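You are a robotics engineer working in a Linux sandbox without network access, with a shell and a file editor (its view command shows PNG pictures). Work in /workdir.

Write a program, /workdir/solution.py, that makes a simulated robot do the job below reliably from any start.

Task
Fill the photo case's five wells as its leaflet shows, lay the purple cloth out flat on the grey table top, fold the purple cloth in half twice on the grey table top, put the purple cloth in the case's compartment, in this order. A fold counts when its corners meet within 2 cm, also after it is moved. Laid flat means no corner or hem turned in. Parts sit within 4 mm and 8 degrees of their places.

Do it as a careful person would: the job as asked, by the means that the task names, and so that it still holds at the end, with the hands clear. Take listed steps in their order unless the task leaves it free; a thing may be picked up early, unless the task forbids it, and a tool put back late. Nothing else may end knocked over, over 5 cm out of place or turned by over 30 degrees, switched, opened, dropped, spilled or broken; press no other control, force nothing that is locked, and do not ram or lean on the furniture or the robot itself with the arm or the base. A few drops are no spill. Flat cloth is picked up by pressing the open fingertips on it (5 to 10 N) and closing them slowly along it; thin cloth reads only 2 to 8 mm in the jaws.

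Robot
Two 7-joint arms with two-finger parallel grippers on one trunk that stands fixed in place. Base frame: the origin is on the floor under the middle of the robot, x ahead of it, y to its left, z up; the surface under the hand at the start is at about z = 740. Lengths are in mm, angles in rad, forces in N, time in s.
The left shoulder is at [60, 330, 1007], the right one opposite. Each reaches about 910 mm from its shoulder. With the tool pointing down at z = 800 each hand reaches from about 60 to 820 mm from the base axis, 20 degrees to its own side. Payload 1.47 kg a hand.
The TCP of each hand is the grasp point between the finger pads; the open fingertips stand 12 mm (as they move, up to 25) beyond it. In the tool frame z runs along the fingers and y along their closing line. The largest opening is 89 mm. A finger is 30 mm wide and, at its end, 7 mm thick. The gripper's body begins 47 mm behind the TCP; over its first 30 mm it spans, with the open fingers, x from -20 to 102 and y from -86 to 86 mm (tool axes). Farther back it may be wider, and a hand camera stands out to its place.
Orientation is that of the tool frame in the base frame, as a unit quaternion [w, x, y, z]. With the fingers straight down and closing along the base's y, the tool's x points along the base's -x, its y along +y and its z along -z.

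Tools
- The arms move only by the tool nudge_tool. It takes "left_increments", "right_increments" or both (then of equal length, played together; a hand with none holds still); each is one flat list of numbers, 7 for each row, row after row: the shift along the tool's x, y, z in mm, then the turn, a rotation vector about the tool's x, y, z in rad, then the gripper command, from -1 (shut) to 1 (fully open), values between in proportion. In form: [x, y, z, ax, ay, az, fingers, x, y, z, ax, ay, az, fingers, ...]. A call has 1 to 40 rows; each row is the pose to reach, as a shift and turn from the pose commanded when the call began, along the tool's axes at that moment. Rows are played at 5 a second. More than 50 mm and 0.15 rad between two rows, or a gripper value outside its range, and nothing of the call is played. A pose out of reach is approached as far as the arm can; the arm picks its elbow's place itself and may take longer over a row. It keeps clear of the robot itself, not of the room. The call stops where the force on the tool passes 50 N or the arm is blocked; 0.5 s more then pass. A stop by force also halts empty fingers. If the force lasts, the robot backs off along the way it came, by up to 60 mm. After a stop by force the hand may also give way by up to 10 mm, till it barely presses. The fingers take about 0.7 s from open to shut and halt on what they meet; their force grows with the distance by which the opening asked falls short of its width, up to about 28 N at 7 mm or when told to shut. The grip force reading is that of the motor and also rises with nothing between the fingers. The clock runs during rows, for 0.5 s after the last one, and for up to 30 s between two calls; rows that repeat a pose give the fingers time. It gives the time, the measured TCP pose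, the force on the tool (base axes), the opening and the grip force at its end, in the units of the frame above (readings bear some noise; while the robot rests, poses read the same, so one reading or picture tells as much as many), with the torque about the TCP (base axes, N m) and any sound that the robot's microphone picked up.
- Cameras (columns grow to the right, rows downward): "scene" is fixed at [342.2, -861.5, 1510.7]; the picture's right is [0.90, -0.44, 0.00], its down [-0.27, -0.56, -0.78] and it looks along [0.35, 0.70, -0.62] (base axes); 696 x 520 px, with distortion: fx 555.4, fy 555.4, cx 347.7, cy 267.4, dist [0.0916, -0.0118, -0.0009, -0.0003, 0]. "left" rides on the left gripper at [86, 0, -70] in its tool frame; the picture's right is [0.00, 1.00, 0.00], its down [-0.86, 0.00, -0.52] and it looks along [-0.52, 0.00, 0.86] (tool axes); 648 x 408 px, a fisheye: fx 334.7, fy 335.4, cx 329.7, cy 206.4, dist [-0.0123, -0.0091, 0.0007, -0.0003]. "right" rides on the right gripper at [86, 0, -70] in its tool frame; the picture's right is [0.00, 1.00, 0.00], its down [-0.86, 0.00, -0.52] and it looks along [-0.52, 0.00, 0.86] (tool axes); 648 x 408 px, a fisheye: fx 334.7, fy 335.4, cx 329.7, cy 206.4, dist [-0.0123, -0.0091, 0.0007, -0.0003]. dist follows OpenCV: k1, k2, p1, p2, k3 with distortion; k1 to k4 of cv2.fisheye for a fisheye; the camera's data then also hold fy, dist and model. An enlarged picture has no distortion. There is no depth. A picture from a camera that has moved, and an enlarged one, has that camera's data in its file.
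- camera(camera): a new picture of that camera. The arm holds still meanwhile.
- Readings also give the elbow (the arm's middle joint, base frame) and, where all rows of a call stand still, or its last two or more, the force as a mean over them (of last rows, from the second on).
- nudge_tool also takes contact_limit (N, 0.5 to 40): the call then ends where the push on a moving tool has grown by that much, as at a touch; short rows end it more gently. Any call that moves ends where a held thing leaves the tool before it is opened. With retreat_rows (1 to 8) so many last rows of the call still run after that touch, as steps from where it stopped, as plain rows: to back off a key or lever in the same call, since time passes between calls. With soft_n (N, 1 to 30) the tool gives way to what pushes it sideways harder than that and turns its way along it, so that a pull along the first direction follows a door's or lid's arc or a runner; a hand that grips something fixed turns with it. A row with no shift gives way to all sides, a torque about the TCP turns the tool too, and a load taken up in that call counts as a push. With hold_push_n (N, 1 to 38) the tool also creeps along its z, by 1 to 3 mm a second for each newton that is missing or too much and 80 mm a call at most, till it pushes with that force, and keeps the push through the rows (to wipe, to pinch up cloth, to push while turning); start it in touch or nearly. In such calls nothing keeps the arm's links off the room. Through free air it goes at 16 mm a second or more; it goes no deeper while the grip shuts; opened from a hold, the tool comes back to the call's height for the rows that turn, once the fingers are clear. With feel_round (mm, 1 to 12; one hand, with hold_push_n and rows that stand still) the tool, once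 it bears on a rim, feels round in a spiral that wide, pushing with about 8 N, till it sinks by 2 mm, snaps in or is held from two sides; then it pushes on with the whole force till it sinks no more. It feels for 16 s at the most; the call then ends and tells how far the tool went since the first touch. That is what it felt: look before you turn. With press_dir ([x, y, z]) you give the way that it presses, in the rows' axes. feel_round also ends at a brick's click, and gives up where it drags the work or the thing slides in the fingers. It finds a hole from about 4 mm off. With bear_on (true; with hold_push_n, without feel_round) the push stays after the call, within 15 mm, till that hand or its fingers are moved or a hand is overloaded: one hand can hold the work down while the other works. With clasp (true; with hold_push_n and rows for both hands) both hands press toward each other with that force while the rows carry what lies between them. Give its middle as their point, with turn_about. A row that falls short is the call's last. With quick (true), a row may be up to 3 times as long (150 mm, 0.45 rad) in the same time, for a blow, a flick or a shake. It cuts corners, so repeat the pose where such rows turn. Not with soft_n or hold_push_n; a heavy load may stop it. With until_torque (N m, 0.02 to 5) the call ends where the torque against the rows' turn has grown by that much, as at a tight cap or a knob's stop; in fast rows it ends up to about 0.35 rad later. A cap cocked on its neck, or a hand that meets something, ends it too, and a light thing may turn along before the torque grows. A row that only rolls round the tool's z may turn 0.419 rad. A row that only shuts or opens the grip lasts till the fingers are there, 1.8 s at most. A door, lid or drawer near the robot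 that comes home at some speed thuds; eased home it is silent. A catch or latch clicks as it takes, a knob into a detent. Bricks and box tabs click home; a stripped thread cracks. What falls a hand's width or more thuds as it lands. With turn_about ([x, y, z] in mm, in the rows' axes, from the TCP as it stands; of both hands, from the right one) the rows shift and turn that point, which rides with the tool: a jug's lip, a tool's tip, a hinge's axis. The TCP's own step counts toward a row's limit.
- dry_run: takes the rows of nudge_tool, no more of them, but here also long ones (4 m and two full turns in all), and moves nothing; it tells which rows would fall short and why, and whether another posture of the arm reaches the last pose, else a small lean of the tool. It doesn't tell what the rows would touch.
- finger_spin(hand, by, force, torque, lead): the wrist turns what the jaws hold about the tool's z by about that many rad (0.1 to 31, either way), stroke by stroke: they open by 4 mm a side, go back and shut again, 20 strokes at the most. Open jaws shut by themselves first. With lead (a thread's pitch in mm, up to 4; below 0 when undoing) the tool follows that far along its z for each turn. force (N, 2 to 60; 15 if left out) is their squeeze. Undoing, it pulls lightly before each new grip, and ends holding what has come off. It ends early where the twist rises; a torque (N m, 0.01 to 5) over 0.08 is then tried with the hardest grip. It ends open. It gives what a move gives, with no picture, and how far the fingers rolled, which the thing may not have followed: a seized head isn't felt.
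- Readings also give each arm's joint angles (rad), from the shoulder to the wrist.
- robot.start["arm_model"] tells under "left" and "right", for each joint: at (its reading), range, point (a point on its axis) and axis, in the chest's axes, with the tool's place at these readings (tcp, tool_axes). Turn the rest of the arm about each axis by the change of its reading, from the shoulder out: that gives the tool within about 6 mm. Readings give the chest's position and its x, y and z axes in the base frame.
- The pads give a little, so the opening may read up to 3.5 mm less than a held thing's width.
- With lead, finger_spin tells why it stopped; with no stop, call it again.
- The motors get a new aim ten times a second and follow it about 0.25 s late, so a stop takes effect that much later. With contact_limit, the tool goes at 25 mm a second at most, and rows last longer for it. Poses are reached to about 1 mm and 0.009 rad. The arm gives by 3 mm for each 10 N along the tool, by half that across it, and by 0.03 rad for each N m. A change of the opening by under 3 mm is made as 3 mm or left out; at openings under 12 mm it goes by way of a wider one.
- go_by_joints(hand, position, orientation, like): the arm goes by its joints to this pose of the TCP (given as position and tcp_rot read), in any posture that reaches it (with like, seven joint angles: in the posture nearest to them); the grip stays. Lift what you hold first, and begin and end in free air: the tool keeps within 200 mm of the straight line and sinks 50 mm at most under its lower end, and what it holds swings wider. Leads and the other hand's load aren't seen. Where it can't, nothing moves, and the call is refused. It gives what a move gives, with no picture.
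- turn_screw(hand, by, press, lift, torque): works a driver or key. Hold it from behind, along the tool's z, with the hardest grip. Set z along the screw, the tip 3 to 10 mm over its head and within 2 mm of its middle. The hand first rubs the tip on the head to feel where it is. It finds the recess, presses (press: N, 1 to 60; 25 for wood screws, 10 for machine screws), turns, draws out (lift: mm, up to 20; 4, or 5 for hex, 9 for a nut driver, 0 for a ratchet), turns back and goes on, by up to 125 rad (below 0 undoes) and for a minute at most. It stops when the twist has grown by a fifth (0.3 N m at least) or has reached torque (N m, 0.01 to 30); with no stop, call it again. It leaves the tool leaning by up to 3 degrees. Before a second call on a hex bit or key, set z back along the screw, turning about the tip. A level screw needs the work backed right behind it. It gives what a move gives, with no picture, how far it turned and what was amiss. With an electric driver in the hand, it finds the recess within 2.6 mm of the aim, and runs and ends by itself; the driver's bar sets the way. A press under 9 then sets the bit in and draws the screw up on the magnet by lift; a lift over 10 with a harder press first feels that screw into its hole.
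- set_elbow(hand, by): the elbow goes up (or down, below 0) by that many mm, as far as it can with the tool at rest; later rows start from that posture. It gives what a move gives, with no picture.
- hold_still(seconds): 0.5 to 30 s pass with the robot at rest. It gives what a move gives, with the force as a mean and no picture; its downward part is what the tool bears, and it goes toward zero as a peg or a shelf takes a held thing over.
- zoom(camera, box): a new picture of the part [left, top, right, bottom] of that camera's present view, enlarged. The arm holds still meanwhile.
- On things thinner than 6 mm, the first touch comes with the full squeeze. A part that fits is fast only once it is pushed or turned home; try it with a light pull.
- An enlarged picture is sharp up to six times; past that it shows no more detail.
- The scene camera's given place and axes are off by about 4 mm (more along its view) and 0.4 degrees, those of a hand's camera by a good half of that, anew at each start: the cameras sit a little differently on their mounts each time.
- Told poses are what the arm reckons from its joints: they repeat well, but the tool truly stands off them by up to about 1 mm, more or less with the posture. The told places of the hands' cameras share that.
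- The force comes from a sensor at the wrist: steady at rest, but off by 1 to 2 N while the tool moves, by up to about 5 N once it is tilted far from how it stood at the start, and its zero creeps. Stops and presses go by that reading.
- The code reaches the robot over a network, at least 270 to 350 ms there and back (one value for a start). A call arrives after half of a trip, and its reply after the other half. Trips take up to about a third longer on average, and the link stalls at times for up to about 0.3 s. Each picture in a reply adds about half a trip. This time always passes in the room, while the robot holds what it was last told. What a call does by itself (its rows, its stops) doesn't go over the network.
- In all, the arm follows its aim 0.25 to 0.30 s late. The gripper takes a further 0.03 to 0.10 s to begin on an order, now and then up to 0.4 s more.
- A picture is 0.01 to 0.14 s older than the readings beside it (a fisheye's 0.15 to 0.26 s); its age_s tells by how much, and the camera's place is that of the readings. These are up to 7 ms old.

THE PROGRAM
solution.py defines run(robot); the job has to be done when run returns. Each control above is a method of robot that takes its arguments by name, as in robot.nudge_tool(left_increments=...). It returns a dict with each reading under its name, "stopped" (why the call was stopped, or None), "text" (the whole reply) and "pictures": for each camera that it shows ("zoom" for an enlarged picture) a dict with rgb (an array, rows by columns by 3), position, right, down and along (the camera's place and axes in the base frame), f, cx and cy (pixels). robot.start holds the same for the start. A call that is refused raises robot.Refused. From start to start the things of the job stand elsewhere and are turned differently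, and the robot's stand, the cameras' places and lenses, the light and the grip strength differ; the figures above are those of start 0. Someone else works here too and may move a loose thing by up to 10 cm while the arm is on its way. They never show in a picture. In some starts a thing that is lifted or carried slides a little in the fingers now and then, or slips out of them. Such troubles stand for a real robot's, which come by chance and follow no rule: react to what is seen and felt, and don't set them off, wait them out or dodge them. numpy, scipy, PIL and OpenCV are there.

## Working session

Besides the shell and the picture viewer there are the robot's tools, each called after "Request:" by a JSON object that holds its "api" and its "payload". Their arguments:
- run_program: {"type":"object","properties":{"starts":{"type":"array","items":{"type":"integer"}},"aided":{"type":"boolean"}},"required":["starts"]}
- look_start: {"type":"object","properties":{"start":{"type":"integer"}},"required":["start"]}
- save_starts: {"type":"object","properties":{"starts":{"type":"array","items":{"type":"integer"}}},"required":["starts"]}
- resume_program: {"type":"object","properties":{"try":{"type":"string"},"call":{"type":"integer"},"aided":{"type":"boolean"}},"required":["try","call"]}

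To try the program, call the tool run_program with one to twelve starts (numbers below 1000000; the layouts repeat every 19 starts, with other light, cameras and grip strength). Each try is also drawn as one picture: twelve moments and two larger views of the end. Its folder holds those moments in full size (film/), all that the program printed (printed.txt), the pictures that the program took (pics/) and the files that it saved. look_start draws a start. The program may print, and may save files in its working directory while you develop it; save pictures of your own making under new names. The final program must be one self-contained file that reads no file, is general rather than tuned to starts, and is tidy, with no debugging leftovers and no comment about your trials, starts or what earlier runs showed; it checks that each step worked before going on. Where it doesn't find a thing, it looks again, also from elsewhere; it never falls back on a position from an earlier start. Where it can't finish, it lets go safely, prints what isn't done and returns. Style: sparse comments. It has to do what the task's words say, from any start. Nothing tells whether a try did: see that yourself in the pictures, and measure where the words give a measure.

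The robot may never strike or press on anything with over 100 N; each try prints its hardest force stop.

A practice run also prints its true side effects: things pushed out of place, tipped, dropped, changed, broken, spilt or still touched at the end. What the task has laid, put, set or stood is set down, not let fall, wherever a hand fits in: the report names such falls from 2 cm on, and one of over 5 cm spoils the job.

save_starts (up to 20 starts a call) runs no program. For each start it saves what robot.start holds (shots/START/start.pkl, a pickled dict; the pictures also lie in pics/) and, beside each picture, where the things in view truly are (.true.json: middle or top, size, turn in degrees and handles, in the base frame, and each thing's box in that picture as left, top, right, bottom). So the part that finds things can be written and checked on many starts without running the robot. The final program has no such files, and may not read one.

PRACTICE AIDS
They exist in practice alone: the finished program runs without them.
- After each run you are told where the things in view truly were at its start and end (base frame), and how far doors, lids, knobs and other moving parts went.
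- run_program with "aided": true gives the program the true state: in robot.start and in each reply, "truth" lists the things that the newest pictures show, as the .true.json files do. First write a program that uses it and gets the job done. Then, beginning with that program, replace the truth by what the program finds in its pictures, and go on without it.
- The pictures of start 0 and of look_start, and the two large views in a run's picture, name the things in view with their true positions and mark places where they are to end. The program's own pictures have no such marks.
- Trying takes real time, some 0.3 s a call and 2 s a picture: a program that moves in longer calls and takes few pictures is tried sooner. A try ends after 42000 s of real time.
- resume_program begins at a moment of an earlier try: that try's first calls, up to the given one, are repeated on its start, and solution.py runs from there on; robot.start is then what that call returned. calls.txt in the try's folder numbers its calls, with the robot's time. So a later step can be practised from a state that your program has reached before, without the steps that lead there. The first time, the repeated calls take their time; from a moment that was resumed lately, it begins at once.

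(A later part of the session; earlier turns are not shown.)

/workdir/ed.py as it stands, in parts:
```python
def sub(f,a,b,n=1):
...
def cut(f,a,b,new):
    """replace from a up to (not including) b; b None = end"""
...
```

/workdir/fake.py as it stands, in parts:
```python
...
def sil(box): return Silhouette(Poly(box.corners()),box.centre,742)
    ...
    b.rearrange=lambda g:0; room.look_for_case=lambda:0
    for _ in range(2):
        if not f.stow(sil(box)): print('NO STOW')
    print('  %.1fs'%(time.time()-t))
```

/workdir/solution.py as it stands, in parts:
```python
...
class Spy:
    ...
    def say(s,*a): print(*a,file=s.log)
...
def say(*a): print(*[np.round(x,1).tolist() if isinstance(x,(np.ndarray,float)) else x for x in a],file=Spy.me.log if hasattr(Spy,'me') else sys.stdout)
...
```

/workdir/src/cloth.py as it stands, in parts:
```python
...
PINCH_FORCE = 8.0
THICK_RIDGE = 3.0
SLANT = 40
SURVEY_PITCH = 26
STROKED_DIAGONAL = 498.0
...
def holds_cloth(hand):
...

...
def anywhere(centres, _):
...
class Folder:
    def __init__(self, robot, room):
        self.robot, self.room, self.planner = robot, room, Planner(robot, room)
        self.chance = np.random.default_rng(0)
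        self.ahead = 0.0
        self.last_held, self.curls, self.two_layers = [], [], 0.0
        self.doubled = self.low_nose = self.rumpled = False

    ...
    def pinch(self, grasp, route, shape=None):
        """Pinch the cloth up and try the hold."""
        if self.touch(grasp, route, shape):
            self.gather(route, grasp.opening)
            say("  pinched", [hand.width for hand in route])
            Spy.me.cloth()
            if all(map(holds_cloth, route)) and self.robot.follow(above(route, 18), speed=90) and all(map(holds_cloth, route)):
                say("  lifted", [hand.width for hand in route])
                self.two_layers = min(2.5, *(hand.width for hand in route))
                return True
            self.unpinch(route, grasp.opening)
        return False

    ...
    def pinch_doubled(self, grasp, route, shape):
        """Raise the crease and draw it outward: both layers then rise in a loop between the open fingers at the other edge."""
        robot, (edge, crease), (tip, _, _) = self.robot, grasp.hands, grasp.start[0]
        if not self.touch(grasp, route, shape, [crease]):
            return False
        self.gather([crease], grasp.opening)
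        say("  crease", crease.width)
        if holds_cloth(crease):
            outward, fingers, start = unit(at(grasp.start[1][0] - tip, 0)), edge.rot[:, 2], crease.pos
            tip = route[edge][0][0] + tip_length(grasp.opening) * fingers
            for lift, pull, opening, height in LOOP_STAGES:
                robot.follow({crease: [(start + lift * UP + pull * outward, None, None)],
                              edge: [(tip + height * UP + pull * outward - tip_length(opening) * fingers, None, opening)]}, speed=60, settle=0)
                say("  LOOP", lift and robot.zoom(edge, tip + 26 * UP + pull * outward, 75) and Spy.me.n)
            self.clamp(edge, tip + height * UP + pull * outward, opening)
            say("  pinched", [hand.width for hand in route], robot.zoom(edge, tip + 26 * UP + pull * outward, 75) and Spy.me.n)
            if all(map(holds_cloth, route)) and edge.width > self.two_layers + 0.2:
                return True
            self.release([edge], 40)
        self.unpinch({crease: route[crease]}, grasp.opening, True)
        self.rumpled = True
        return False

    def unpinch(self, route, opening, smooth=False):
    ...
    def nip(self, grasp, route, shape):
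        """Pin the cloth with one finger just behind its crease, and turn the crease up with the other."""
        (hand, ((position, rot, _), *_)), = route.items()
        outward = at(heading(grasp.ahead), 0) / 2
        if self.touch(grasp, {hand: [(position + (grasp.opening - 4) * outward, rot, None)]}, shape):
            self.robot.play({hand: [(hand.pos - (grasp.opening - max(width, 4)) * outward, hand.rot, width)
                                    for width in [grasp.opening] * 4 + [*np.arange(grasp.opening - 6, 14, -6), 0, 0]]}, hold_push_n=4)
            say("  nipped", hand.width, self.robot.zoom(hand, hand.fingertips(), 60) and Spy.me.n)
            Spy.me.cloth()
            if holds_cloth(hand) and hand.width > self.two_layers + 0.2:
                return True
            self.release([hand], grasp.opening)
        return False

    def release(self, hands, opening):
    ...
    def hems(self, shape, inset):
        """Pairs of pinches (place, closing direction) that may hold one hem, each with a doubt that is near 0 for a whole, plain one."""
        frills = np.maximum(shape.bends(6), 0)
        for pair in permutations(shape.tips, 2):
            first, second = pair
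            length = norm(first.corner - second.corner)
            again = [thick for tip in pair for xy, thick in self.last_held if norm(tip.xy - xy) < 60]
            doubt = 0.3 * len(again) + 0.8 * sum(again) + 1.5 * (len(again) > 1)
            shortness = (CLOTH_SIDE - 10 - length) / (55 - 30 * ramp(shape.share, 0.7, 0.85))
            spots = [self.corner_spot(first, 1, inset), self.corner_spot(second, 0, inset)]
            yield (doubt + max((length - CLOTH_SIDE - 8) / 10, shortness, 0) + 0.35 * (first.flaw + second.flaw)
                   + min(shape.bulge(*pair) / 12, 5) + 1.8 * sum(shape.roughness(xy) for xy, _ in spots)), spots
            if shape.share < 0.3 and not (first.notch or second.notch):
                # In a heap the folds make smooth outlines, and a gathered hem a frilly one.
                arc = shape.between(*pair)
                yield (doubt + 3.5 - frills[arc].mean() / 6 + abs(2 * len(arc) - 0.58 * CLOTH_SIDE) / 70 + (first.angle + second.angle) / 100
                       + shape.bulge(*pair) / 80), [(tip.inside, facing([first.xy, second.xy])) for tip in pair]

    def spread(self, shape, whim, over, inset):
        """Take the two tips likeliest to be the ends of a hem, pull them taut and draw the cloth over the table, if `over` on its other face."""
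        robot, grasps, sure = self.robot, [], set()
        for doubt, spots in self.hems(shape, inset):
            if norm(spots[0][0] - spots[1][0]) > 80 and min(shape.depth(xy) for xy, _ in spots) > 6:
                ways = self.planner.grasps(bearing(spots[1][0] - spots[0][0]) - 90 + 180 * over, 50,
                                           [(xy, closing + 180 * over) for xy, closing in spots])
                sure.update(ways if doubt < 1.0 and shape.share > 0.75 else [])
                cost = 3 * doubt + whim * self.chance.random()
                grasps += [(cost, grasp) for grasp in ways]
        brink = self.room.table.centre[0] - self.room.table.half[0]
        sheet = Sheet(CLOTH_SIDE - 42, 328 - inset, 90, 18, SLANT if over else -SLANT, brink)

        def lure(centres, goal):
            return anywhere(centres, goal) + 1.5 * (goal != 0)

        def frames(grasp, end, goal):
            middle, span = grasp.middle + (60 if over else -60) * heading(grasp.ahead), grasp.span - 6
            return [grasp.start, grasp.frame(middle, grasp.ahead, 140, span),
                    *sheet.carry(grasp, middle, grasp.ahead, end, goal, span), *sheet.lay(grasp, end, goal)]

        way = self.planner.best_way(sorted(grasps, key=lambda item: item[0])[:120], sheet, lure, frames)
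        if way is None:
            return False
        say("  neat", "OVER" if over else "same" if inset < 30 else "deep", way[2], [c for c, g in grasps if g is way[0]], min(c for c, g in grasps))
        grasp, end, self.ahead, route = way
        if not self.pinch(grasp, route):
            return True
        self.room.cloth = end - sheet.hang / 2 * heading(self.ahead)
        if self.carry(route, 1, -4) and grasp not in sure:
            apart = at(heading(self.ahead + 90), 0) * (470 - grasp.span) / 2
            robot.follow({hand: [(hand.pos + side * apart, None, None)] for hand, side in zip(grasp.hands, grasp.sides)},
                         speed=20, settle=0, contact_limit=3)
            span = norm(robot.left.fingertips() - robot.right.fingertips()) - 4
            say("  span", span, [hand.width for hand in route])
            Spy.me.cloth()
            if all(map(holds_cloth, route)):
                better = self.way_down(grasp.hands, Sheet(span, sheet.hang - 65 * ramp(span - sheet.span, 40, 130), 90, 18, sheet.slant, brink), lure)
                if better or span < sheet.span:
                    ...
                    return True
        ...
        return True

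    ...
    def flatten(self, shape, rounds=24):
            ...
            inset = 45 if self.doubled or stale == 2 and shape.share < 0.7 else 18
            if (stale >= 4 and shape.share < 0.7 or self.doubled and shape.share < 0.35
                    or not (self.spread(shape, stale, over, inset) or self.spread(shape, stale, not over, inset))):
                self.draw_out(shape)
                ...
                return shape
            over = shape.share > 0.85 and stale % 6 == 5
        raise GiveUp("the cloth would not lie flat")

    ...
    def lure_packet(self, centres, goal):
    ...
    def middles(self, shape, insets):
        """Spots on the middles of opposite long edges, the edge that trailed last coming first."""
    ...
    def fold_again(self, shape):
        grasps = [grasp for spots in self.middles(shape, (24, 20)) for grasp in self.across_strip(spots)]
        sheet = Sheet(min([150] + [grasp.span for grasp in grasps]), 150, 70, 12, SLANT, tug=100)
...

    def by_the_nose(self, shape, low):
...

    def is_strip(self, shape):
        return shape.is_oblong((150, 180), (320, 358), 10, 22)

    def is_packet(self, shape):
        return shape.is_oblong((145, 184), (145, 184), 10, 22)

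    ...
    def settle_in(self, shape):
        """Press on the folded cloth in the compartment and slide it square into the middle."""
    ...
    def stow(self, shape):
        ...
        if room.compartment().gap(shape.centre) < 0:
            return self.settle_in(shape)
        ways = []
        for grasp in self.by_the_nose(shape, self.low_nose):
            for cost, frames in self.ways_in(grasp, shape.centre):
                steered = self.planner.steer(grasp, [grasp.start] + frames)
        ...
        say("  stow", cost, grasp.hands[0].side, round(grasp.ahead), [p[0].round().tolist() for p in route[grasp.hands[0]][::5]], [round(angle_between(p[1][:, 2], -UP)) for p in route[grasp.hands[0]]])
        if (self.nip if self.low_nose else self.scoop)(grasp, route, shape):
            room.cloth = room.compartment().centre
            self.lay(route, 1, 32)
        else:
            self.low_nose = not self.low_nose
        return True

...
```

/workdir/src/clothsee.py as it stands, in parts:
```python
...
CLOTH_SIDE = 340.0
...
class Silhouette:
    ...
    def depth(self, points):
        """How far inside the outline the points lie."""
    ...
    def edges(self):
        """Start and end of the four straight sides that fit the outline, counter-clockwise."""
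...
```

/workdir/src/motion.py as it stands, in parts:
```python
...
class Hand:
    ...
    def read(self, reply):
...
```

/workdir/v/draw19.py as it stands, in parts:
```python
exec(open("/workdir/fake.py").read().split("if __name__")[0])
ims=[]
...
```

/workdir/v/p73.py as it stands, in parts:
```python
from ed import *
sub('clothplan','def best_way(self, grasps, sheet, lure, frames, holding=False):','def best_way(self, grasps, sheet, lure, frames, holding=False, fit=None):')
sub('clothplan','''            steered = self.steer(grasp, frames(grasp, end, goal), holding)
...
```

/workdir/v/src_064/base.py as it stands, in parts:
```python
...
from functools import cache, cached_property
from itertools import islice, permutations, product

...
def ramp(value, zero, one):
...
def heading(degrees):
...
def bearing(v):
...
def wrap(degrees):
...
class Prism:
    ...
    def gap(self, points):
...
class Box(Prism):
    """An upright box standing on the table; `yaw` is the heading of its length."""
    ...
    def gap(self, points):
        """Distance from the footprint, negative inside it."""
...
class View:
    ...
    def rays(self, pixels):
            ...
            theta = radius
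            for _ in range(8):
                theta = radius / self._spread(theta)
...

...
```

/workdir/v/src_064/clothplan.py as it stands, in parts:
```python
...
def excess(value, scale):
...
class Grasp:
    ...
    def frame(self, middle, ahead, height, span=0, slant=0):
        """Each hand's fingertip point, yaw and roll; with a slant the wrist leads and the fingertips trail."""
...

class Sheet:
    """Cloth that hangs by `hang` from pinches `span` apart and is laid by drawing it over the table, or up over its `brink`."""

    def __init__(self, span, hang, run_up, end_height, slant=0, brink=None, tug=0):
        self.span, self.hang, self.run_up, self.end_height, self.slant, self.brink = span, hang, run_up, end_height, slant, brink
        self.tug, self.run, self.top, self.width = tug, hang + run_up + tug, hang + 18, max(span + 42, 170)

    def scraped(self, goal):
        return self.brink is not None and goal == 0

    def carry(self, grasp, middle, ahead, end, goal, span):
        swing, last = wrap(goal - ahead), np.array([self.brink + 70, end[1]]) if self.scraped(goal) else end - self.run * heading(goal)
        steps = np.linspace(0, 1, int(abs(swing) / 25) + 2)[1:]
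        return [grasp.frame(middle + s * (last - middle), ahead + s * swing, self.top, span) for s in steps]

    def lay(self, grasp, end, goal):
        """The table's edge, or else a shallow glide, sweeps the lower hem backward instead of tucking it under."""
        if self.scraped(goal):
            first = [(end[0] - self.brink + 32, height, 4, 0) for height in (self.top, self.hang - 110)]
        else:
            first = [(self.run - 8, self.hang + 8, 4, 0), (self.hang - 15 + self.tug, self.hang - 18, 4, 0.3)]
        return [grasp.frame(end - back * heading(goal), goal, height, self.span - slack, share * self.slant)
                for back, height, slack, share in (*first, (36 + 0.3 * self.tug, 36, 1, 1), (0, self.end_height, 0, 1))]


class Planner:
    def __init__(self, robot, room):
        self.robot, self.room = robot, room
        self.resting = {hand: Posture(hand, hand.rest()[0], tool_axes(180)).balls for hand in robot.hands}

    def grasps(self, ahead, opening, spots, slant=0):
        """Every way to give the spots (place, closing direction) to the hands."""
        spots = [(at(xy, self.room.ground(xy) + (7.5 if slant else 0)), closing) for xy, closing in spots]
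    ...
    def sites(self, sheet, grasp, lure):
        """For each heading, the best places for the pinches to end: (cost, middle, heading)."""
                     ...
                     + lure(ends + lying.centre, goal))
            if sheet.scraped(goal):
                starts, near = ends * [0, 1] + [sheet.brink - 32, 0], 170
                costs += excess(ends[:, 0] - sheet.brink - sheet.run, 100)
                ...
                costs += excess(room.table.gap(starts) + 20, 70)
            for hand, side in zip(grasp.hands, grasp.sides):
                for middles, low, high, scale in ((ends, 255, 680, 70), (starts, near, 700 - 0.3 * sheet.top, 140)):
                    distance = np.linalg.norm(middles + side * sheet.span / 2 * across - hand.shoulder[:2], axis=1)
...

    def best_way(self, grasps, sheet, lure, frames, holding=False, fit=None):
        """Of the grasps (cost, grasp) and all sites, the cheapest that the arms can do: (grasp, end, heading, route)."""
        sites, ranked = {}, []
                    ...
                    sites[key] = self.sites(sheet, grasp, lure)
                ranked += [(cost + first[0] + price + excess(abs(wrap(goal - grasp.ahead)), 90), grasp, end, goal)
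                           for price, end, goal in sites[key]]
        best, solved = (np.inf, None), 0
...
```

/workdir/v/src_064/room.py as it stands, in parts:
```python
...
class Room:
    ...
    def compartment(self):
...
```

View /workdir/v/a.png

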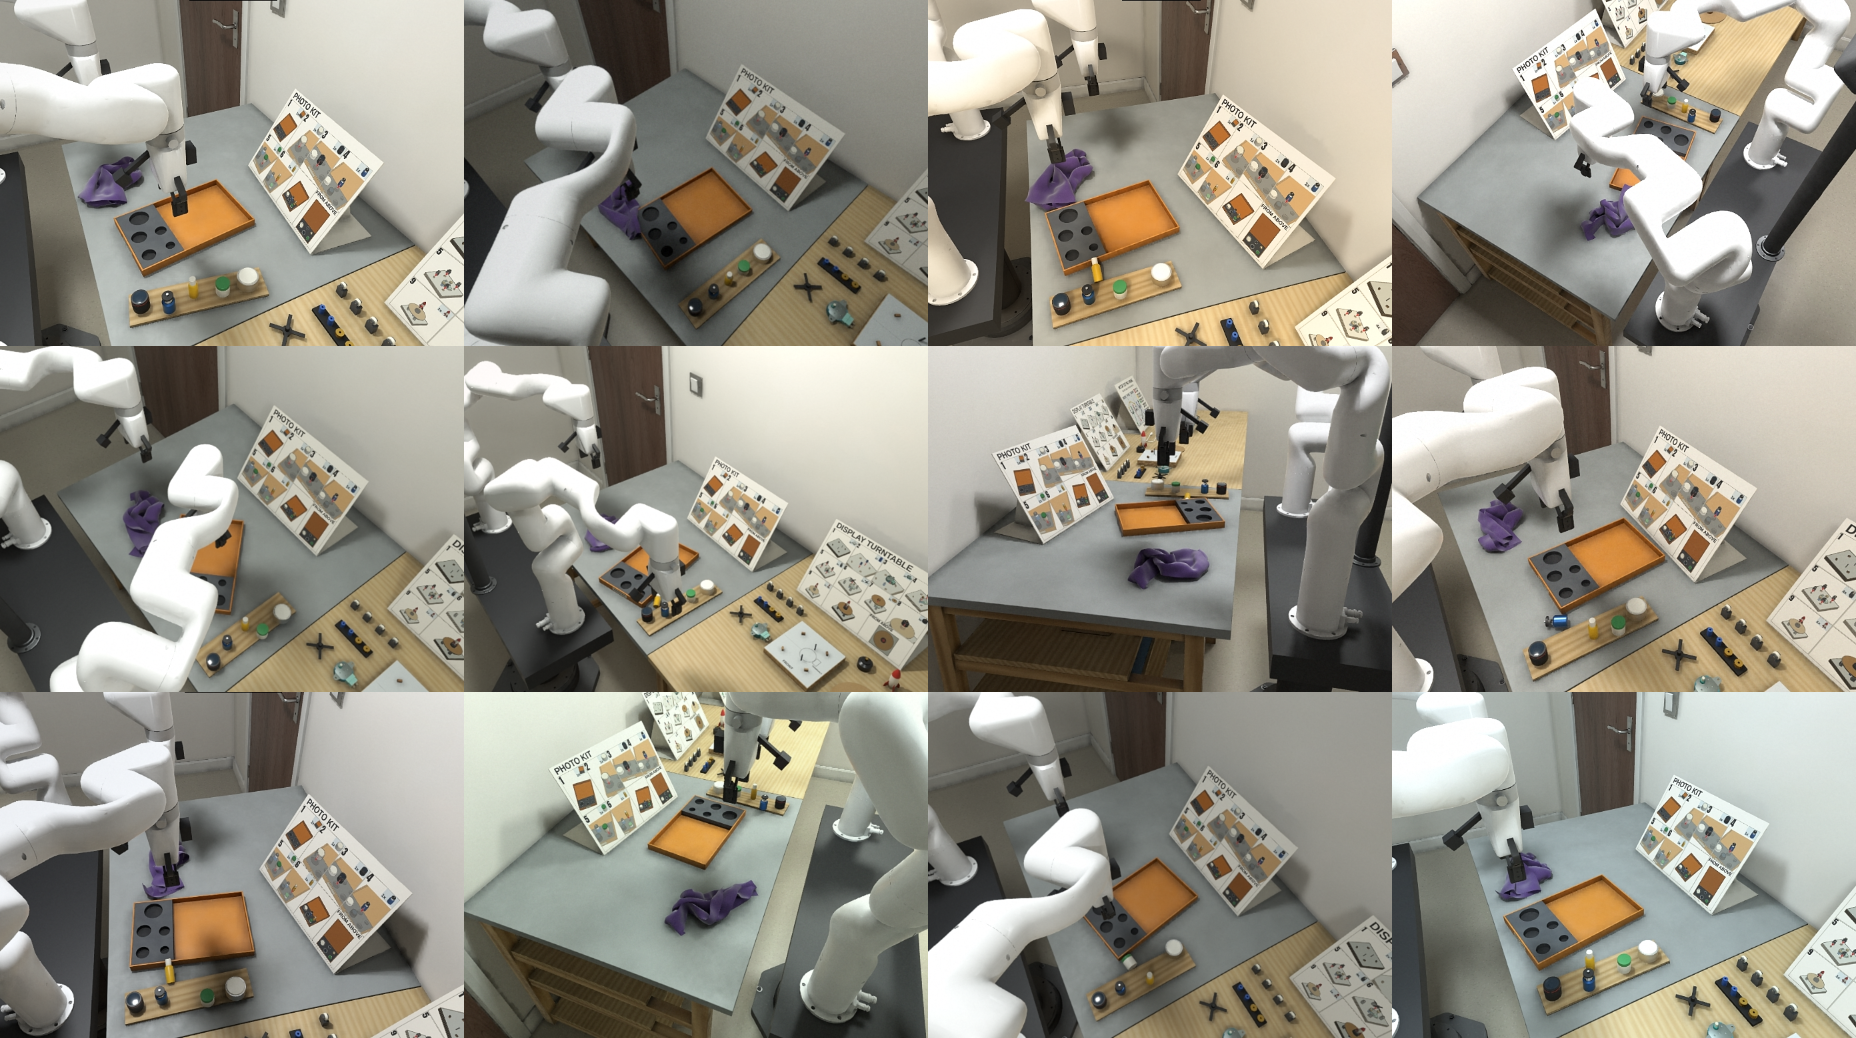

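```bash
cd /workdir && cp -r src v/src_065 && cat > v/p77.py <<'E'
from ed import *
# --- scrapes over either free edge of the table
cut('clothplan','class Sheet:','class Planner:','''class Sheet:
    """Cloth that hangs by `hang` from pinches `span` apart and is laid by drawing it over the table, or up over a free edge of `table`."""

    def __init__(self, span, hang, run_up, end_height, slant=0, table=None, tug=0):
        self.span, self.hang, self.end_height, self.slant, self.table = span, hang, end_height, slant, table
        self.tug, self.run, self.top, self.width = tug, hang + run_up + tug, hang + 18, max(span + 42, 170)

    def scraped(self, goal):
        return self.table is not None and goal in (0, 270)

    def lead_in(self, ends, goal):
        """How far behind those ends the cloth is let down."""
        if self.scraped(goal):
            return (ends - self.table.centre) @ heading(goal) + self.table.half @ np.abs(heading(goal)) + 32
        return np.full(ends.shape[:-1], self.run)

    def carry(self, grasp, middle, ahead, end, goal, span):
        swing, last = wrap(goal - ahead), end - (self.lead_in(end, goal) - 100 * self.scraped(goal)) * heading(goal)
        steps = np.linspace(0, 1, int(abs(swing) / 25) + 2)[1:]
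        return [grasp.frame(middle + s * (last - middle), ahead + s * swing, self.top, span) for s in steps]

    def lay(self, grasp, end, goal):
        """The table's edge, or else a shallow glide, sweeps the lower hem backward instead of tucking it under."""
        if self.scraped(goal):
            first = [(self.lead_in(end, goal), height, 4, 0) for height in (self.top, self.hang - 110)]
        else:
            first = [(self.run - 8, self.hang + 8, 4, 0), (self.hang - 15 + self.tug, self.hang - 18, 4, 0.3)]
        return [grasp.frame(end - back * heading(goal), goal, height, self.span - slack, share * self.slant)
                for back, height, slack, share in (*first, (36 + 0.3 * self.tug, 36, 1, 1), (0, self.end_height, 0, 1))]


''')
cut('clothplan','            if sheet.scraped(goal):\n                starts','            for hand, side in zip(grasp.hands, grasp.sides):\n                for middles','''            lead_in = sheet.lead_in(ends, goal)
            starts, near = ends - lead_in[:, None] * ahead, 170 if sheet.scraped(goal) else 255
            costs += excess(lead_in - 32 - sheet.run, 100) if sheet.scraped(goal) else excess(room.table.gap(starts) + 20, 70)
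''')
sub('clothplan','holding=False, fit=None):\n        """Of','holding=False, fit=None, outlook=None):\n        """Of')
sub('clothplan','''                ranked += [(cost + first[0] + price + excess(abs(wrap(goal - grasp.ahead)), 90), grasp, end, goal)
                           for price, end, goal in sites[key]]''','''                for price, end, goal in sites[key]:
                    price += excess(abs(wrap(goal - grasp.ahead)), 90) + (outlook(grasp, goal) if outlook else 0)
                    ranked.append((cost + first[0] + price, grasp, end, goal))''')
sub('cloth','''        brink = self.room.table.centre[0] - self.room.table.half[0]
        sheet = Sheet(CLOTH_SIDE - 42, 328 - inset, 90, 18, SLANT if over else -SLANT, brink)

        def lure(centres, goal):
            return anywhere(centres, goal) + 1.5 * (goal != 0)
''','''        sheet = Sheet(CLOTH_SIDE - 42, 328 - inset, 90, 18, SLANT if over else -SLANT, self.room.table)
        faults = [bearing(xy - shape.centre) for xy in shape.edges[:, 0] if shape.share > 0.8 and shape.depth(xy) < -14]

        def lure(centres, goal):
            return anywhere(centres, goal) + 1.5 * (not sheet.scraped(goal))

        def outlook(grasp, goal):
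            """The table's edge opens tucked corners that trail; others had best end on the near side, to trail next time."""
            return sum(3 + 3 * ramp(abs(wrap(fault + goal - grasp.ahead)), 110, 45) for fault in faults
                       if not (sheet.scraped(goal) and abs(wrap(fault - grasp.ahead)) > 90)) / max(len(faults), 1) ** 0.5
''')
sub('cloth','[:120], sheet, lure, frames)','[:120], sheet, lure, frames, outlook=outlook)')
sub('cloth','sheet.slant, brink), lure)','sheet.slant, sheet.table), lure)')
sub('cloth','''            doubt = 0.3 * len(again) + 0.8 * sum(again) + 1.5 * (len(again) > 1)''','''            doubt = 0.3 * len(again) + 0.8 * sum(again) + 1.5 * (len(again) > 1 and shape.share < 0.9)''')
sub('cloth','''            if (stale >= 4 and shape.share < 0.7 or self.doubled and shape.share < 0.35
                    or not (self.spread(shape, stale, over, inset) or self.spread(shape, stale, not over, inset))):''','''            whim = stale if shape.share < 0.85 else stale / 3
            if (stale >= 4 and shape.share < 0.7 or self.doubled and shape.share < 0.35
                    or not (self.spread(shape, whim, over, inset) or self.spread(shape, whim, not over, inset))):''')
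sub('cloth','stale % 6 == 5','stale % 9 == 8')
# --- crease pinch
sub('cloth','THICK_RIDGE = 3.0\n','THICK_RIDGE = 3.0\nTWO_LAYERS = 2.55\n')
sub('cloth','''        self.last_held, self.curls, self.two_layers = [], [], 0.0
        self.doubled = self.low_nose = self.rumpled = False''','''        self.last_held, self.curls, self.crease_insets = [], [], cycle((10, 20, 14))
        self.doubled = self.low_nose = self.rumpled = self.tidied = False''')
sub('cloth','''                self.two_layers = min(2.5, *(hand.width for hand in route))
''','')
sub('cloth','''        if holds_cloth(crease):
            outward''','''        self.rumpled = True
        if holds_cloth(crease) and crease.width > TWO_LAYERS:
            outward''')
sub('cloth','''edge.width > self.two_layers + 0.2:
                return True
            self.release([edge], 40)
        self.unpinch({crease: route[crease]}, grasp.opening, True)
        self.rumpled = True
''','''edge.width > TWO_LAYERS:
                self.rumpled = self.tidied = False
                return True
            self.release([edge], 40)
        self.unpinch({crease: route[crease]}, grasp.opening, True)
''')
sub('cloth','hand.width > self.two_layers + 0.2','hand.width > TWO_LAYERS')
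sub('cloth','self.middles(shape, (24, 20))','self.middles(shape, (24, next(self.crease_insets)))')
sub('cloth','(150, 180), (320, 358), 10, 22','(150, 184), (315, 362), 15, 24')
sub('cloth','(145, 184), (145, 184), 10, 22','(145, 190), (145, 196), 12, 24')
# --- tidy
sub('cloth','''    def is_strip(self''','''    def take_nose(self, grasp, route, shape):
        if (self.nip if self.low_nose else self.scoop)(grasp, route, shape):
            return True
        self.low_nose = not self.low_nose
        return False

    def tidy(self, shape):
        """Draw the folded cloth up over the table's edge, which evens out its layers; False if the arms cannot."""
        sheet = Sheet(0, 155, 90, 12, SLANT, self.room.table)

        def lure(centres, goal):
            return self.lure_packet(centres, goal) / 3 + 99 * (not sheet.scraped(goal))

        def frames(grasp, end, goal):
            return [grasp.start, grasp.frame(shape.centre, grasp.ahead, sheet.top),
                    *sheet.carry(grasp, shape.centre, grasp.ahead, end, goal, 0), *sheet.lay(grasp, end, goal)]

        way = self.planner.best_way([(0, grasp) for grasp in self.by_the_nose(shape, self.low_nose)], sheet, lure, frames)
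        if way and self.take_nose(way[0], way[3], shape):
            _, end, self.ahead, route = way
            say("  tidy", self.ahead)
            self.room.cloth, self.tidied = end - sheet.hang / 2 * heading(self.ahead), True
            self.lay(route, 1, 32)
        return bool(way)

    def is_strip(self''')
sub('cloth','''        if (self.nip if self.low_nose else self.scoop)(grasp, route, shape):
            room.cloth = room.compartment().centre
            self.lay(route, 1, 32)
        else:
            self.low_nose = not self.low_nose
''','''        if self.take_nose(grasp, route, shape):
            room.cloth = room.compartment().centre
            self.lay(route, 1, 32)
''')
sub('cloth','''            return self.settle_in(shape)
''','''            return self.settle_in(shape)
        if not self.tidied and self.tidy(shape):
            return True
''')
sub('main','for _ in range(8):','for _ in range(12):')
E
PYTHONPATH=. python3 v/p77.py; grep -n "itertools" src/base.py; sed -i 's/from itertools import islice/from itertools import cycle, islice/' src/base.py
python3 - <<'E'
s=open('/workdir/fake.py').read()
s=s.replace("""    for _ in range(2):
        if not f.stow(sil(box)): print('NO STOW')
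""","""    for low in (True,False):
        f.low_nose=low
        if not f.tidy(sil(box)): print('NO TIDY')
    if f.way: box=Box(f.way[1]-70*heading(f.way[2]),f.way[2],165,168); f.ahead=f.way[2]
    f.tidied=True; f.low_nose=False
    for _ in range(2):
        if not f.stow(sil(box)): print('NO STOW')
""")
open('/workdir/fake.py','w').write(s)
E
cat fk.sh; (R=1 python3 fake.py 0 1 2 3 4 5 6 7 8 9 > v/fk1.txt 2>&1 &) ; R=1 timeout 570 python3 fake.py 10 11 12 13 14 15 16 17 18 > v/fk2.txt 2>&1; cat v/fk1.txt v/fk2.txt | grep -v "diagonals\|true\|neat" | sed 's/\.0\b//g; s/, /,/g' | cut -c1-150
```

```text
3:from itertools import islice, permutations, product
cat /tmp/f1.txt /tmp/f2.txt | grep -v diagonals | sed 's/\.0\b//g; s/, /,/g' | awk '/^==/{n=0} {n++; if(n==2||n==3){if($1!="way")print; next} print}' | cut -c1-170
== layout 0 comp [ 617. -127.] 6 brink 301 left 450
  way 10.1 [('r',[497,132],105),('l',[479,240],-75)] 10 -> [650,190] 0 [[0,0,0,0,0,0,0],[10,10,10,10,10,15,16]]
  way 2.4 [('r',[352,190],180),('l',[648,190],180)] 270 -> [500,35] 270 [[0,-5,-9,-5,-5,0,0],[0,-9,-5,-5,-5,-9,-8]]
  way 6 [('l',[500,165],-90),('r',[500,31],90)] 0 -> [635,95] 330 [[0,0,0,0,0,0,0,0],[10,9,9,10,10,9,8,8]]
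  way 1.1 [('l',[628,99],-120)] -30 -> [560,195] 270 [[0,0,0,0,0,0,0,0,0]]
  way 7.4 [('r',[637,94],60)] -30 -> [500,90] 0 [[32,28,28,28,28,28,26,20]]
  stow 5.6 right 0 [[518,81,769],[630,-43,832],[621,-212,783]] [44,44,44,44,44,44,44,44,44,52,41]
  stow 5.5 right 0 [[496,90,773],[624,-28,831],[625,-201,781]] [8,20,20,20,20,30,30,32,32,36,40]
  37.6s
== layout 1 comp [ 627. -297.] -8 brink 301 left 300
  way 12 [('r',[491,-71],126),('l',[445,30],-54)] 24 -> [695,105] 0 [[0,0,0,0,0,0,0],[10,10,9,9,9,9,9]]
  way 1.7 [('r',[545,-43],90),('l',[545,253],90)] 0 -> [620,90] 15 [[0,0,0,0,0,0,0],[0,0,0,0,0,0,0]]
  way 12.5 [('r',[494,56],15),('l',[624,91],15)] -75 -> [560,-45] 285 [[20,20,20,20,20,21,27],[-10,-9,-9,-9,-9,0,0]]
  way 0.6 [('l',[558,-37],-165)] -75 -> [620,95] 270 [[0,0,0,0,0,0,0]]
  way 2.6 [('r',[561,-48],-165)] -75 -> [425,105] 270 [[0,0,5,0,0,5,0]]
  stow 2.2 right -90 [[425,86,767],[612,-124,831],[615,-382,781]] [40,41,41,41,41,41,41,41,46,46,40]
  stow 2.1 right -90 [[425,109,773],[606,-112,833],[617,-371,781]] [8,20,32,32,32,32,32,32,32,32,40]
  41.2s
== layout 2 comp [ 535. -250.] 9 brink 251 left 350
  way 9.7 [('r',[446,-19],117),('l',[405,91],-63)] 20 -> [635,135] 0 [[0,0,0,0,0,0,0],[0,-5,-5,-9,-9,-9,-9]]
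  way 1.2 [('r',[485,-13],90),('l',[485,283],90)] 0 -> [560,85] 15 [[0,0,0,0,0,0,0],[0,0,0,0,0,0,0]]
  way 6.9 [('l',[434,51],15),('r',[564,86],-165)] -75 -> [485,-70] 285 [[32,28,28,28,29,26,26],[-10,-9,-9,-9,-9,-8,-8]]
  way 0.4 [('l',[483,-62],-165)] -75 -> [470,100] 270 [[0,0,0,0,0,0,0]]
  way 1.4 [('l',[486,-73],-165)] -75 -> [470,100] 270 [[-10,-10,-9,-9,-9,-9,-8]]
  stow 0 right -90 [[470,81,767],[512,-125,829],[549,-334,781]] [40,40,40,40,40,40,40,40,40,40,40]
  stow 0.4 right -90 [[470,104,773],[509,-110,832],[547,-323,781]] [8,20,30,30,30,30,30,30,30,30,40]
  33.3s
== layout 3 comp [485. -49.] 84 brink 201 left 450
  way 11.7 [('r',[426,157],113),('l',[402,253],-67)] 14 -> [590,265] 0 [[10,10,9,9,9,9,9],[0,9,9,9,10,9,9]]
  way 2 [('r',[292,265],180),('l',[588,265],180)] 270 -> [425,130] 285 [[0,0,0,0,0,0,0],[0,0,0,0,0,0,0]]
  way 8.2 [('l',[391,256],-75),('r',[426,126],105)] 15 -> [515,170] 315 [[0,0,0,0,0,0,0,0,0],[20,20,17,17,27,27,18,20,20]]
  way 0.8 [('l',[509,176],-135)] -45 -> [485,195] 270 [[0,0,0,0,0,0,0,0]]
  way 1.5 [('l',[517,168],-135)] -45 -> [485,195] 270 [[0,10,9,9,9,9,9,0]]
  stow 2.3 left -90 [[485,176,767],[499,22,828],[477,-121,787]] [40,40,40,40,40,40,40,40,32,30,8]
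  stow 1.6 right -90 [[485,199,773],[498,37,831],[478,-111,787]] [8,20,30,30,30,30,30,30,30,30,8]
  48.5s
== layout 4 comp [ 576. -157.] -3 brink 201 left 450
  way 12.6 [('r',[458,165],104),('l',[451,284],-76)] 3 -> [695,145] 345 [[0,5,5,5,5,0,0],[0,0,0,0,-5,0,0]]
  way 3.2 [('l',[589,327],255),('r',[512,40],255)] 165 -> [350,165] 180 [[-10,-10,-10,-10,-10,-15,-15],[0,0,0,0,0,0,0]]
  way 6.6 [('l',[480,165],-180),('r',[346,165],-180)] -90 -> [500,50] 300 [[10,9,9,9,9,9,9,9],[-20,-17,-17,-17,-17,-17,-16,-15]]
  way 0.8 [('l',[496,57],-150)] -60 -> [545,195] 270 [[0,0,0,0,0,0,0,0]]
  way 1.4 [('l',[501,48],-150)] -60 -> [545,195] 270 [[0,10,9,9,9,9,9,0]]
  stow 0.1 right -90 [[545,176,767],[582,-30,829],[571,-242,781]] [40,40,40,40,40,40,40,40,40,40,40]
  stow 0.5 right -90 [[545,199,773],[580,-16,832],[572,-231,781]] [8,20,30,30,30,30,30,30,30,30,40]
  41.6s
== layout 5 comp [372. -53.] 100 brink 201 left 450
  way 14.2 [('r',[422,149],103),('l',[417,266],-77)] 2 -> [590,265] 0 [[0,0,0,5,5,0,0],[0,9,9,10,10,9,9]]
  way 1.7 [('r',[292,265],180),('l',[588,265],180)] 270 -> [425,130] 285 [[0,0,0,0,0,0,0],[0,0,0,0,0,0,0]]
  way 10.5 [('l',[391,256],-75),('r',[426,126],-75)] 15 -> [380,140] 300 [[10,10,10,10,9,9,9,9,8],[-10,-10,-10,-10,0,0,-11,-8,-9]]
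  way 0.5 [('l',[376,147],-150)] -60 -> [320,200] 270 [[0,0,0,0,0,0,0,0]]
  way 1.1 [('l',[381,138],-150)] -60 -> [320,200] 270 [[0,10,9,9,9,9,9,0]]
  stow 2.7 left -90 [[324,181,769],[359,25,830],[392,-124,789]] [41,41,41,41,41,41,41,41,41,36,19]
  stow 2.1 left -90 [[320,204,773],[353,38,831],[383,-113,787]] [8,20,30,30,30,30,30,30,30,30,8]
  47.3s
== layout 6 comp [ 568. -209.] -14 brink 251 left 400
  way 14 [('r',[477,38],137),('l',[389,142],137)] 40 -> [635,155] 0 [[20,20,20,20,20,20,15,9],[0,9,9,9,9,9,9,9]]
  way 2.4 [('r',[337,155],180),('l',[633,155],180)] 90 -> [440,255] 90 [[0,0,0,0,0,0,0],[0,0,0,0,0,0,0]]
  way 9.1 [('r',[440,125],90),('l',[440,259],-90)] 0 -> [500,60] 315 [[0,5,5,0,0,0,5,5],[0,0,0,0,0,0,0,0]]
  way 0.9 [('l',[494,66],-135)] -45 -> [560,145] 270 [[0,0,0,0,0,0,0,0]]
  way 1.6 [('l',[502,58],-135)] -45 -> [560,145] 270 [[0,10,9,9,9,9,9,0]]
  stow 0.2 right -90 [[560,126,767],[600,-84,829],[547,-292,781]] [40,40,40,40,40,40,40,40,40,40,40]
  stow 0.7 right -90 [[560,149,773],[600,-69,833],[550,-281,781]] [8,20,32,32,32,32,32,32,32,32,40]
  44.4s
== layout 7 comp [485. -70.] 44 brink 201 left 450
  way 13.3 [('r',[444,146],112),('l',[411,260],-68)] 16 -> [590,270] 0 [[0,0,0,5,5,0,0],[0,9,9,9,10,9,9]]
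  way 2.2 [('r',[292,270],180),('l',[588,270],180)] 270 -> [425,115] 285 [[0,0,0,0,0,0,0],[0,5,0,0,5,0,0]]
  way 10.1 [('l',[391,241],-75),('r',[426,111],-75)] 15 ->== layout 10 comp [588. -97.] 93 brink 251 left 400
  way 18.1 [('l',[377,34],-99),('r',[361,-86],-279)] -188 -> [305,210] 180 [[0,0,0,0,0,0,0],[32,32,41,28,28,26,32]]
  way 2.2 [('l',[603,209],-180),('r',[307,210],-180)] -90 -> [485,60] 285 [[0,0,0,0,-5,0,-5],[0,-5,0,0,-5,0,0]]
  way 6.4 [('l',[451,186],-75),('r',[486,56],-75)] 15 -> [500,105] 315 [[20,17,17,17,17,17,17,16,16],[-10,-9,-9,-9,-9,-9,-9,-9,-8]]
  way 0.8 [('l',[494,111],-135)] -45 -> [560,145] 270 [[0,0,0,0,0,0,0,0]]
  way 1.4 [('l',[502,103],-135)] -45 -> [560,145] 270 [[0,10,9,9,9,9,9,0]]
  stow 5.8 left -90 [[547,128,770],[571,-25,831],[576,-171,789]] [49,49,49,49,49,49,49,49,35,35,40]
  stow 4.1 left -90 [[556,150,775],[576,-11,833],[582,-155,791]] [13,34,34,34,34,34,34,34,19,19,21]
  42.6s
== layout 11 comp [ 544. -153.] 22 brink 251 left 400
  way 9.9 [('r',[513,142],110),('l',[488,256],-70)] 12 -> [635,190] 0 [[0,0,0,0,0,0,0],[0,9,9,9,9,9,9]]
  way 1.8 [('r',[337,190],180),('l',[633,190],180)] 270 -> [440,35] 270 [[0,5,5,5,5,5,5],[0,0,0,0,0,0,0]]
  way 4.5 [('l',[440,165],-90),('r',[440,31],-90)] 0 -> [455,25] 300 [[10,9,9,9,9,9,9,9,8],[-20,-17,-17,-17,-17,-17,-17,-16,-16]]
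  way 0.7 [('l',[451,32],-150)] -60 -> [395,150] 270 [[0,0,0,0,0,0,0,0]]
  way 1.3 [('l',[456,23],-150)] -60 -> [395,150] 270 [[0,10,9,9,9,9,9,0]]
  stow 0.3 right -90 [[395,131,767],[494,-46,829],[576,-232,781]] [40,40,40,40,40,40,40,40,40,40,40]
  stow 0.6 right -90 [[395,154,773],[488,-33,832],[572,-222,781]] [8,20,30,30,30,30,30,30,30,30,40]
  37.8s
== layout 12 comp [ 633. -222.] 3 brink 251 left 400
  way 10.4 [('r',[449,100],120),('l',[405,211],-60)] 21 -> [635,130] 0 [[0,0,0,0,0,0,0],[0,-5,-5,-9,-9,-9,-9]]
  way 1.7 [('r',[485,-18],90),('l',[485,278],90)] 0 -> [605,120] 15 [[0,0,0,0,0,0,0],[0,0,0,0,0,0,0]]
  way 10 [('r',[479,86],15),('l',[609,121],-165)] -75 -> [575,5] 285 [[20,20,20,20,17,21,21],[10,9,9,9,9,15,0]]
  way 0.6 [('l',[573,13],-165)] -75 -> [590,145] 270 [[0,0,0,0,0,0,0]]
  way 3 [('l',[576,2],-165)] -75 -> [590,145] 270 [[-20,-17,-17,-17,-17,-16,-10]]
  stow 0 right -90 [[590,126,767],[624,-88,829],[637,-307,781]] [40,40,40,40,40,40,40,40,40,40,40]
  stow 0.4 right -90 [[590,149,773],[622,-73,832],[637,-296,781]] [8,20,30,30,30,30,30,30,30,30,40]
  34.0s
== layout 13 comp [ 493. -184.] -4 brink 201 left 450
  way 12.4 [('r',[452,116],123),('l',[414,211],-57)] 22 -> [665,110] 345 [[10,9,9,10,10,10,9,9],[0,0,0,0,0,0,0,0]]
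  way 2.2 [('r',[377,187],165),('l',[664,110],165)] 255 -> [515,60] 285 [[0,-5,-5,-5,-5,-5,0,0],[0,0,0,0,0,0,0,0]]
  way 6.7 [('l',[481,186],-75),('r',[516,56],-75)] 15 -> [485,20] 300 [[20,17,17,17,17,17,17,16,15],[-10,-9,-9,-9,-9,-9,-9,-9,-8]]
  way 0.6 [('l',[481,27],-150)] -60 -> [485,195] 270 [[0,0,0,0,0,0,0,0]]
  way 1.2 [('l',[486,18],-150)] -60 -> [485,195] 270 [[0,10,9,9,9,9,9,0]]
  stow 0 right -90 [[485,176,767],[502,-45,829],[487,-269,781]] [40,40,40,40,40,40,40,40,40,40,40]
  stow 0.4 right -90 [[485,199,773],[501,-30,832],[488,-258,781]] [8,20,30,30,30,30,30,30,30,30,40]
  44.9s
== layout 14 comp [ 472. -239.] -1 brink 201 left 400
  way 11.5 [('r',[408,89],112),('l',[393,197],-68)] 8 -> [605,75] 0 [[10,9,9,9,9,15,0],[0,-5,-5,-9,-9,-9,-9]]
  way 1.9 [('r',[455,-73],-90),('l',[455,223],-270)] -180 -> [320,70] 195 [[0,9,10,10,9,9,8],[0,9,9,9,9,9,9]]
  way 3.1 [('r',[446,104],-165),('l',[316,69],15)] -75 -> [440,-55] 285 [[10,9,10,10,9,9,10],[10,9,9,9,9,9,10]]
  way 0.5 [('l',[438,-47],-165)] -75 -> [455,150] 270 [[0,0,0,0,0,0,0]]
  way 0.7 [('l',[441,-58],-165)] -75 -> [455,150] 270 [[0,0,5,5,5,5,0]]
  stow 0 right -90 [[455,131,767],[473,-95,829],[470,-324,781]] [40,40,40,40,40,40,40,40,40,40,40]
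  stow 0.4 right -90 [[455,154,773],[472,-80,832],[471,-313,781]] [8,20,30,30,30,30,30,30,30,30,40]
  43.5s
== layout 15 comp [ 410. -112.] 163 brink 201 left 450
  way 11 [('r',[411,173],112),('l',[379,280],-68)] 17 -> [695,135] 345 [[10,10,9,10,10,10,9,9],[0,0,0,0,0,0,0,0]]
  way 2.2 [('l',[589,317],75),('r',[512,30],-105)] -15 -> [455,145] 300 [[0,0,0,0,0,0,0,0],[0,0,0,5,5,5,0,5]]
  way 7.8 [('l',[390,258],-60),('r',[457,141],-60)] 30 -> [470,95] 300 [[10,9,9,9,9,9,9,9,9,8],[-20,-17,-17,-17,-17,-17,-17,-17,-16,-16]]
  way 0.7 [('l',[466,102],-150)] -60 -> [410,200] 270 [[0,0,0,0,0,0,0,0]]
  way 1.3 [('l',[471,93],-150)] -60 -> [410,200] 270 [[0,10,9,9,9,9,9,0]]
  stow 0.2 right -90 [[410,181,767],[447,-8,829],[386,-194,781]] [40,40,40,40,40,40,40,40,40,40,40]
  stow 0.7 right -90 [[410,204,773],[447,6,833],[389,-183,781]] [8,20,32,32,32,32,32,32,32,32,40]
  49.9s
== layout 16 comp [561. -71.] 84 brink 251 left 450
  way 12.2 [('r',[464,191],112),('l',[452,287],-68)] 7 -> [650,250] 0 [[0,5,5,0,5,0,5],[10,9,9,9,9,9,9]]
  way 2.4 [('r',[352,250],180),('l',[648,250],180)] 270 -> [485,105] 285 [[0,-9,-5,-5,-9,-5,0],[0,0,0,0,0,0,0]]
  way 7.3 [('l',[451,231],-75),('r',[486,101],-75)] 15 -> [455,125] 300 [[10,17,17,17,17,17,17,15,16],[-10,-9,-9,-9,-9,-9,-9,-9,-8]]
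  way 0.8 [('l',[451,132],-150)] -60 -> [560,195] 270 [[0,0,0,0,0,0,0,0]]
  way 1.4 [('l',[456,123],-150)] -60 -> [560,195] 270 [[0,10,9,9,9,9,9,0]]
  stow 3.7 left -90 [[551,177,769],[566,12,832],[541,-147,788]] [44,44,44,44,44,44,44,44,44,34,35]
  stow 3.1 right -90 [[560,199,773],[573,35,835],[554,-133,787]] [8,20,20,20,8,8,8,8,8,8,8]
  43.4s
== layout 17 comp [612. -88.] 12 brink 250 left 500
  way 11.3 [('r',[543,119],128),('l',[474,228],-52)] 33 -> [605,225] 0 [[0,0,0,0,0,0,0,0],[0,9,9,9,9,9,9,9]]
  way 1.8 [('r',[307,225],180),('l',[603,225],180)] 270 -> [485,50] 285 [[0,0,0,0,0,0,0],[0,0,-5,-5,-5,0,-5]]
  way 5.9 [('l',[451,176],-75),('r',[486,46],105)] 15 -> [500,95] 315 [[0,0,0,0,0,0,0,0,0],[20,20,17,17,27,27,18,20,16]]
  way 1 [('l',[494,101],-135)] -45 -> [515,245] 270 [[0,0,0,0,0,0,0,0]]
  way 1.6 [('l',[502,93],-135)] -45 -> [515,245] 270 [[0,10,9,9,9,9,9,0]]
  stow 0.1 right -90 [[515,226,767],[582,31,829],[630,-171,781]] [40,40,40,40,40,40,40,40,40,40,40]
  stow 0.5 right -90 [[515,249,773],[578,45,832],[628,-161,781]] [8,20,30,30,30,30,30,30,30,30,40]
  37.2s
== layout 18 comp [ 615. -196.] 9 brink 351 left 400
  way 12 [('r',[547,34],110),('l',[505,174],-70)] 16 -> [695,130] 0 [[0,0,0,0,0,0,0],[0,0,0,0,0,0,0]]
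  way 2.6 [('r',[545,-18],90),('l',[545,278],90)] 0 -> [620,130] 15 [[0,0,0,0,0,0,0],[0,0,0,0,0,0,0]]
  way 8.2 [('r',[494,96],15),('l',[624,131],-165)] -75 -> [545,25] 285 [[20,20,20,20,17,21,21],[10,9,9,9,9,9,0]]
  way 0.6 [('l',[543,33],-165)] -75 -> [545,150] 270 [[0,0,0,0,0,0,0]]
  way 1.7 [('l',[546,22],-165)] -75 -> [545,150] 270 [[-10,-10,-9,-9,-9,-9,-8]]
  stow 0.1 right -90 [[545,131,767],[592,-72,829],[629,-280,781]] [40,40,40,40,40,40,40,40,40,40,40]
  stow 0.4 right -90 [[545,154,773],[590,-58,832],[627,-270,781]] [8,20,30,30,30,30,30,30,30,30,40]
  39.2s
```

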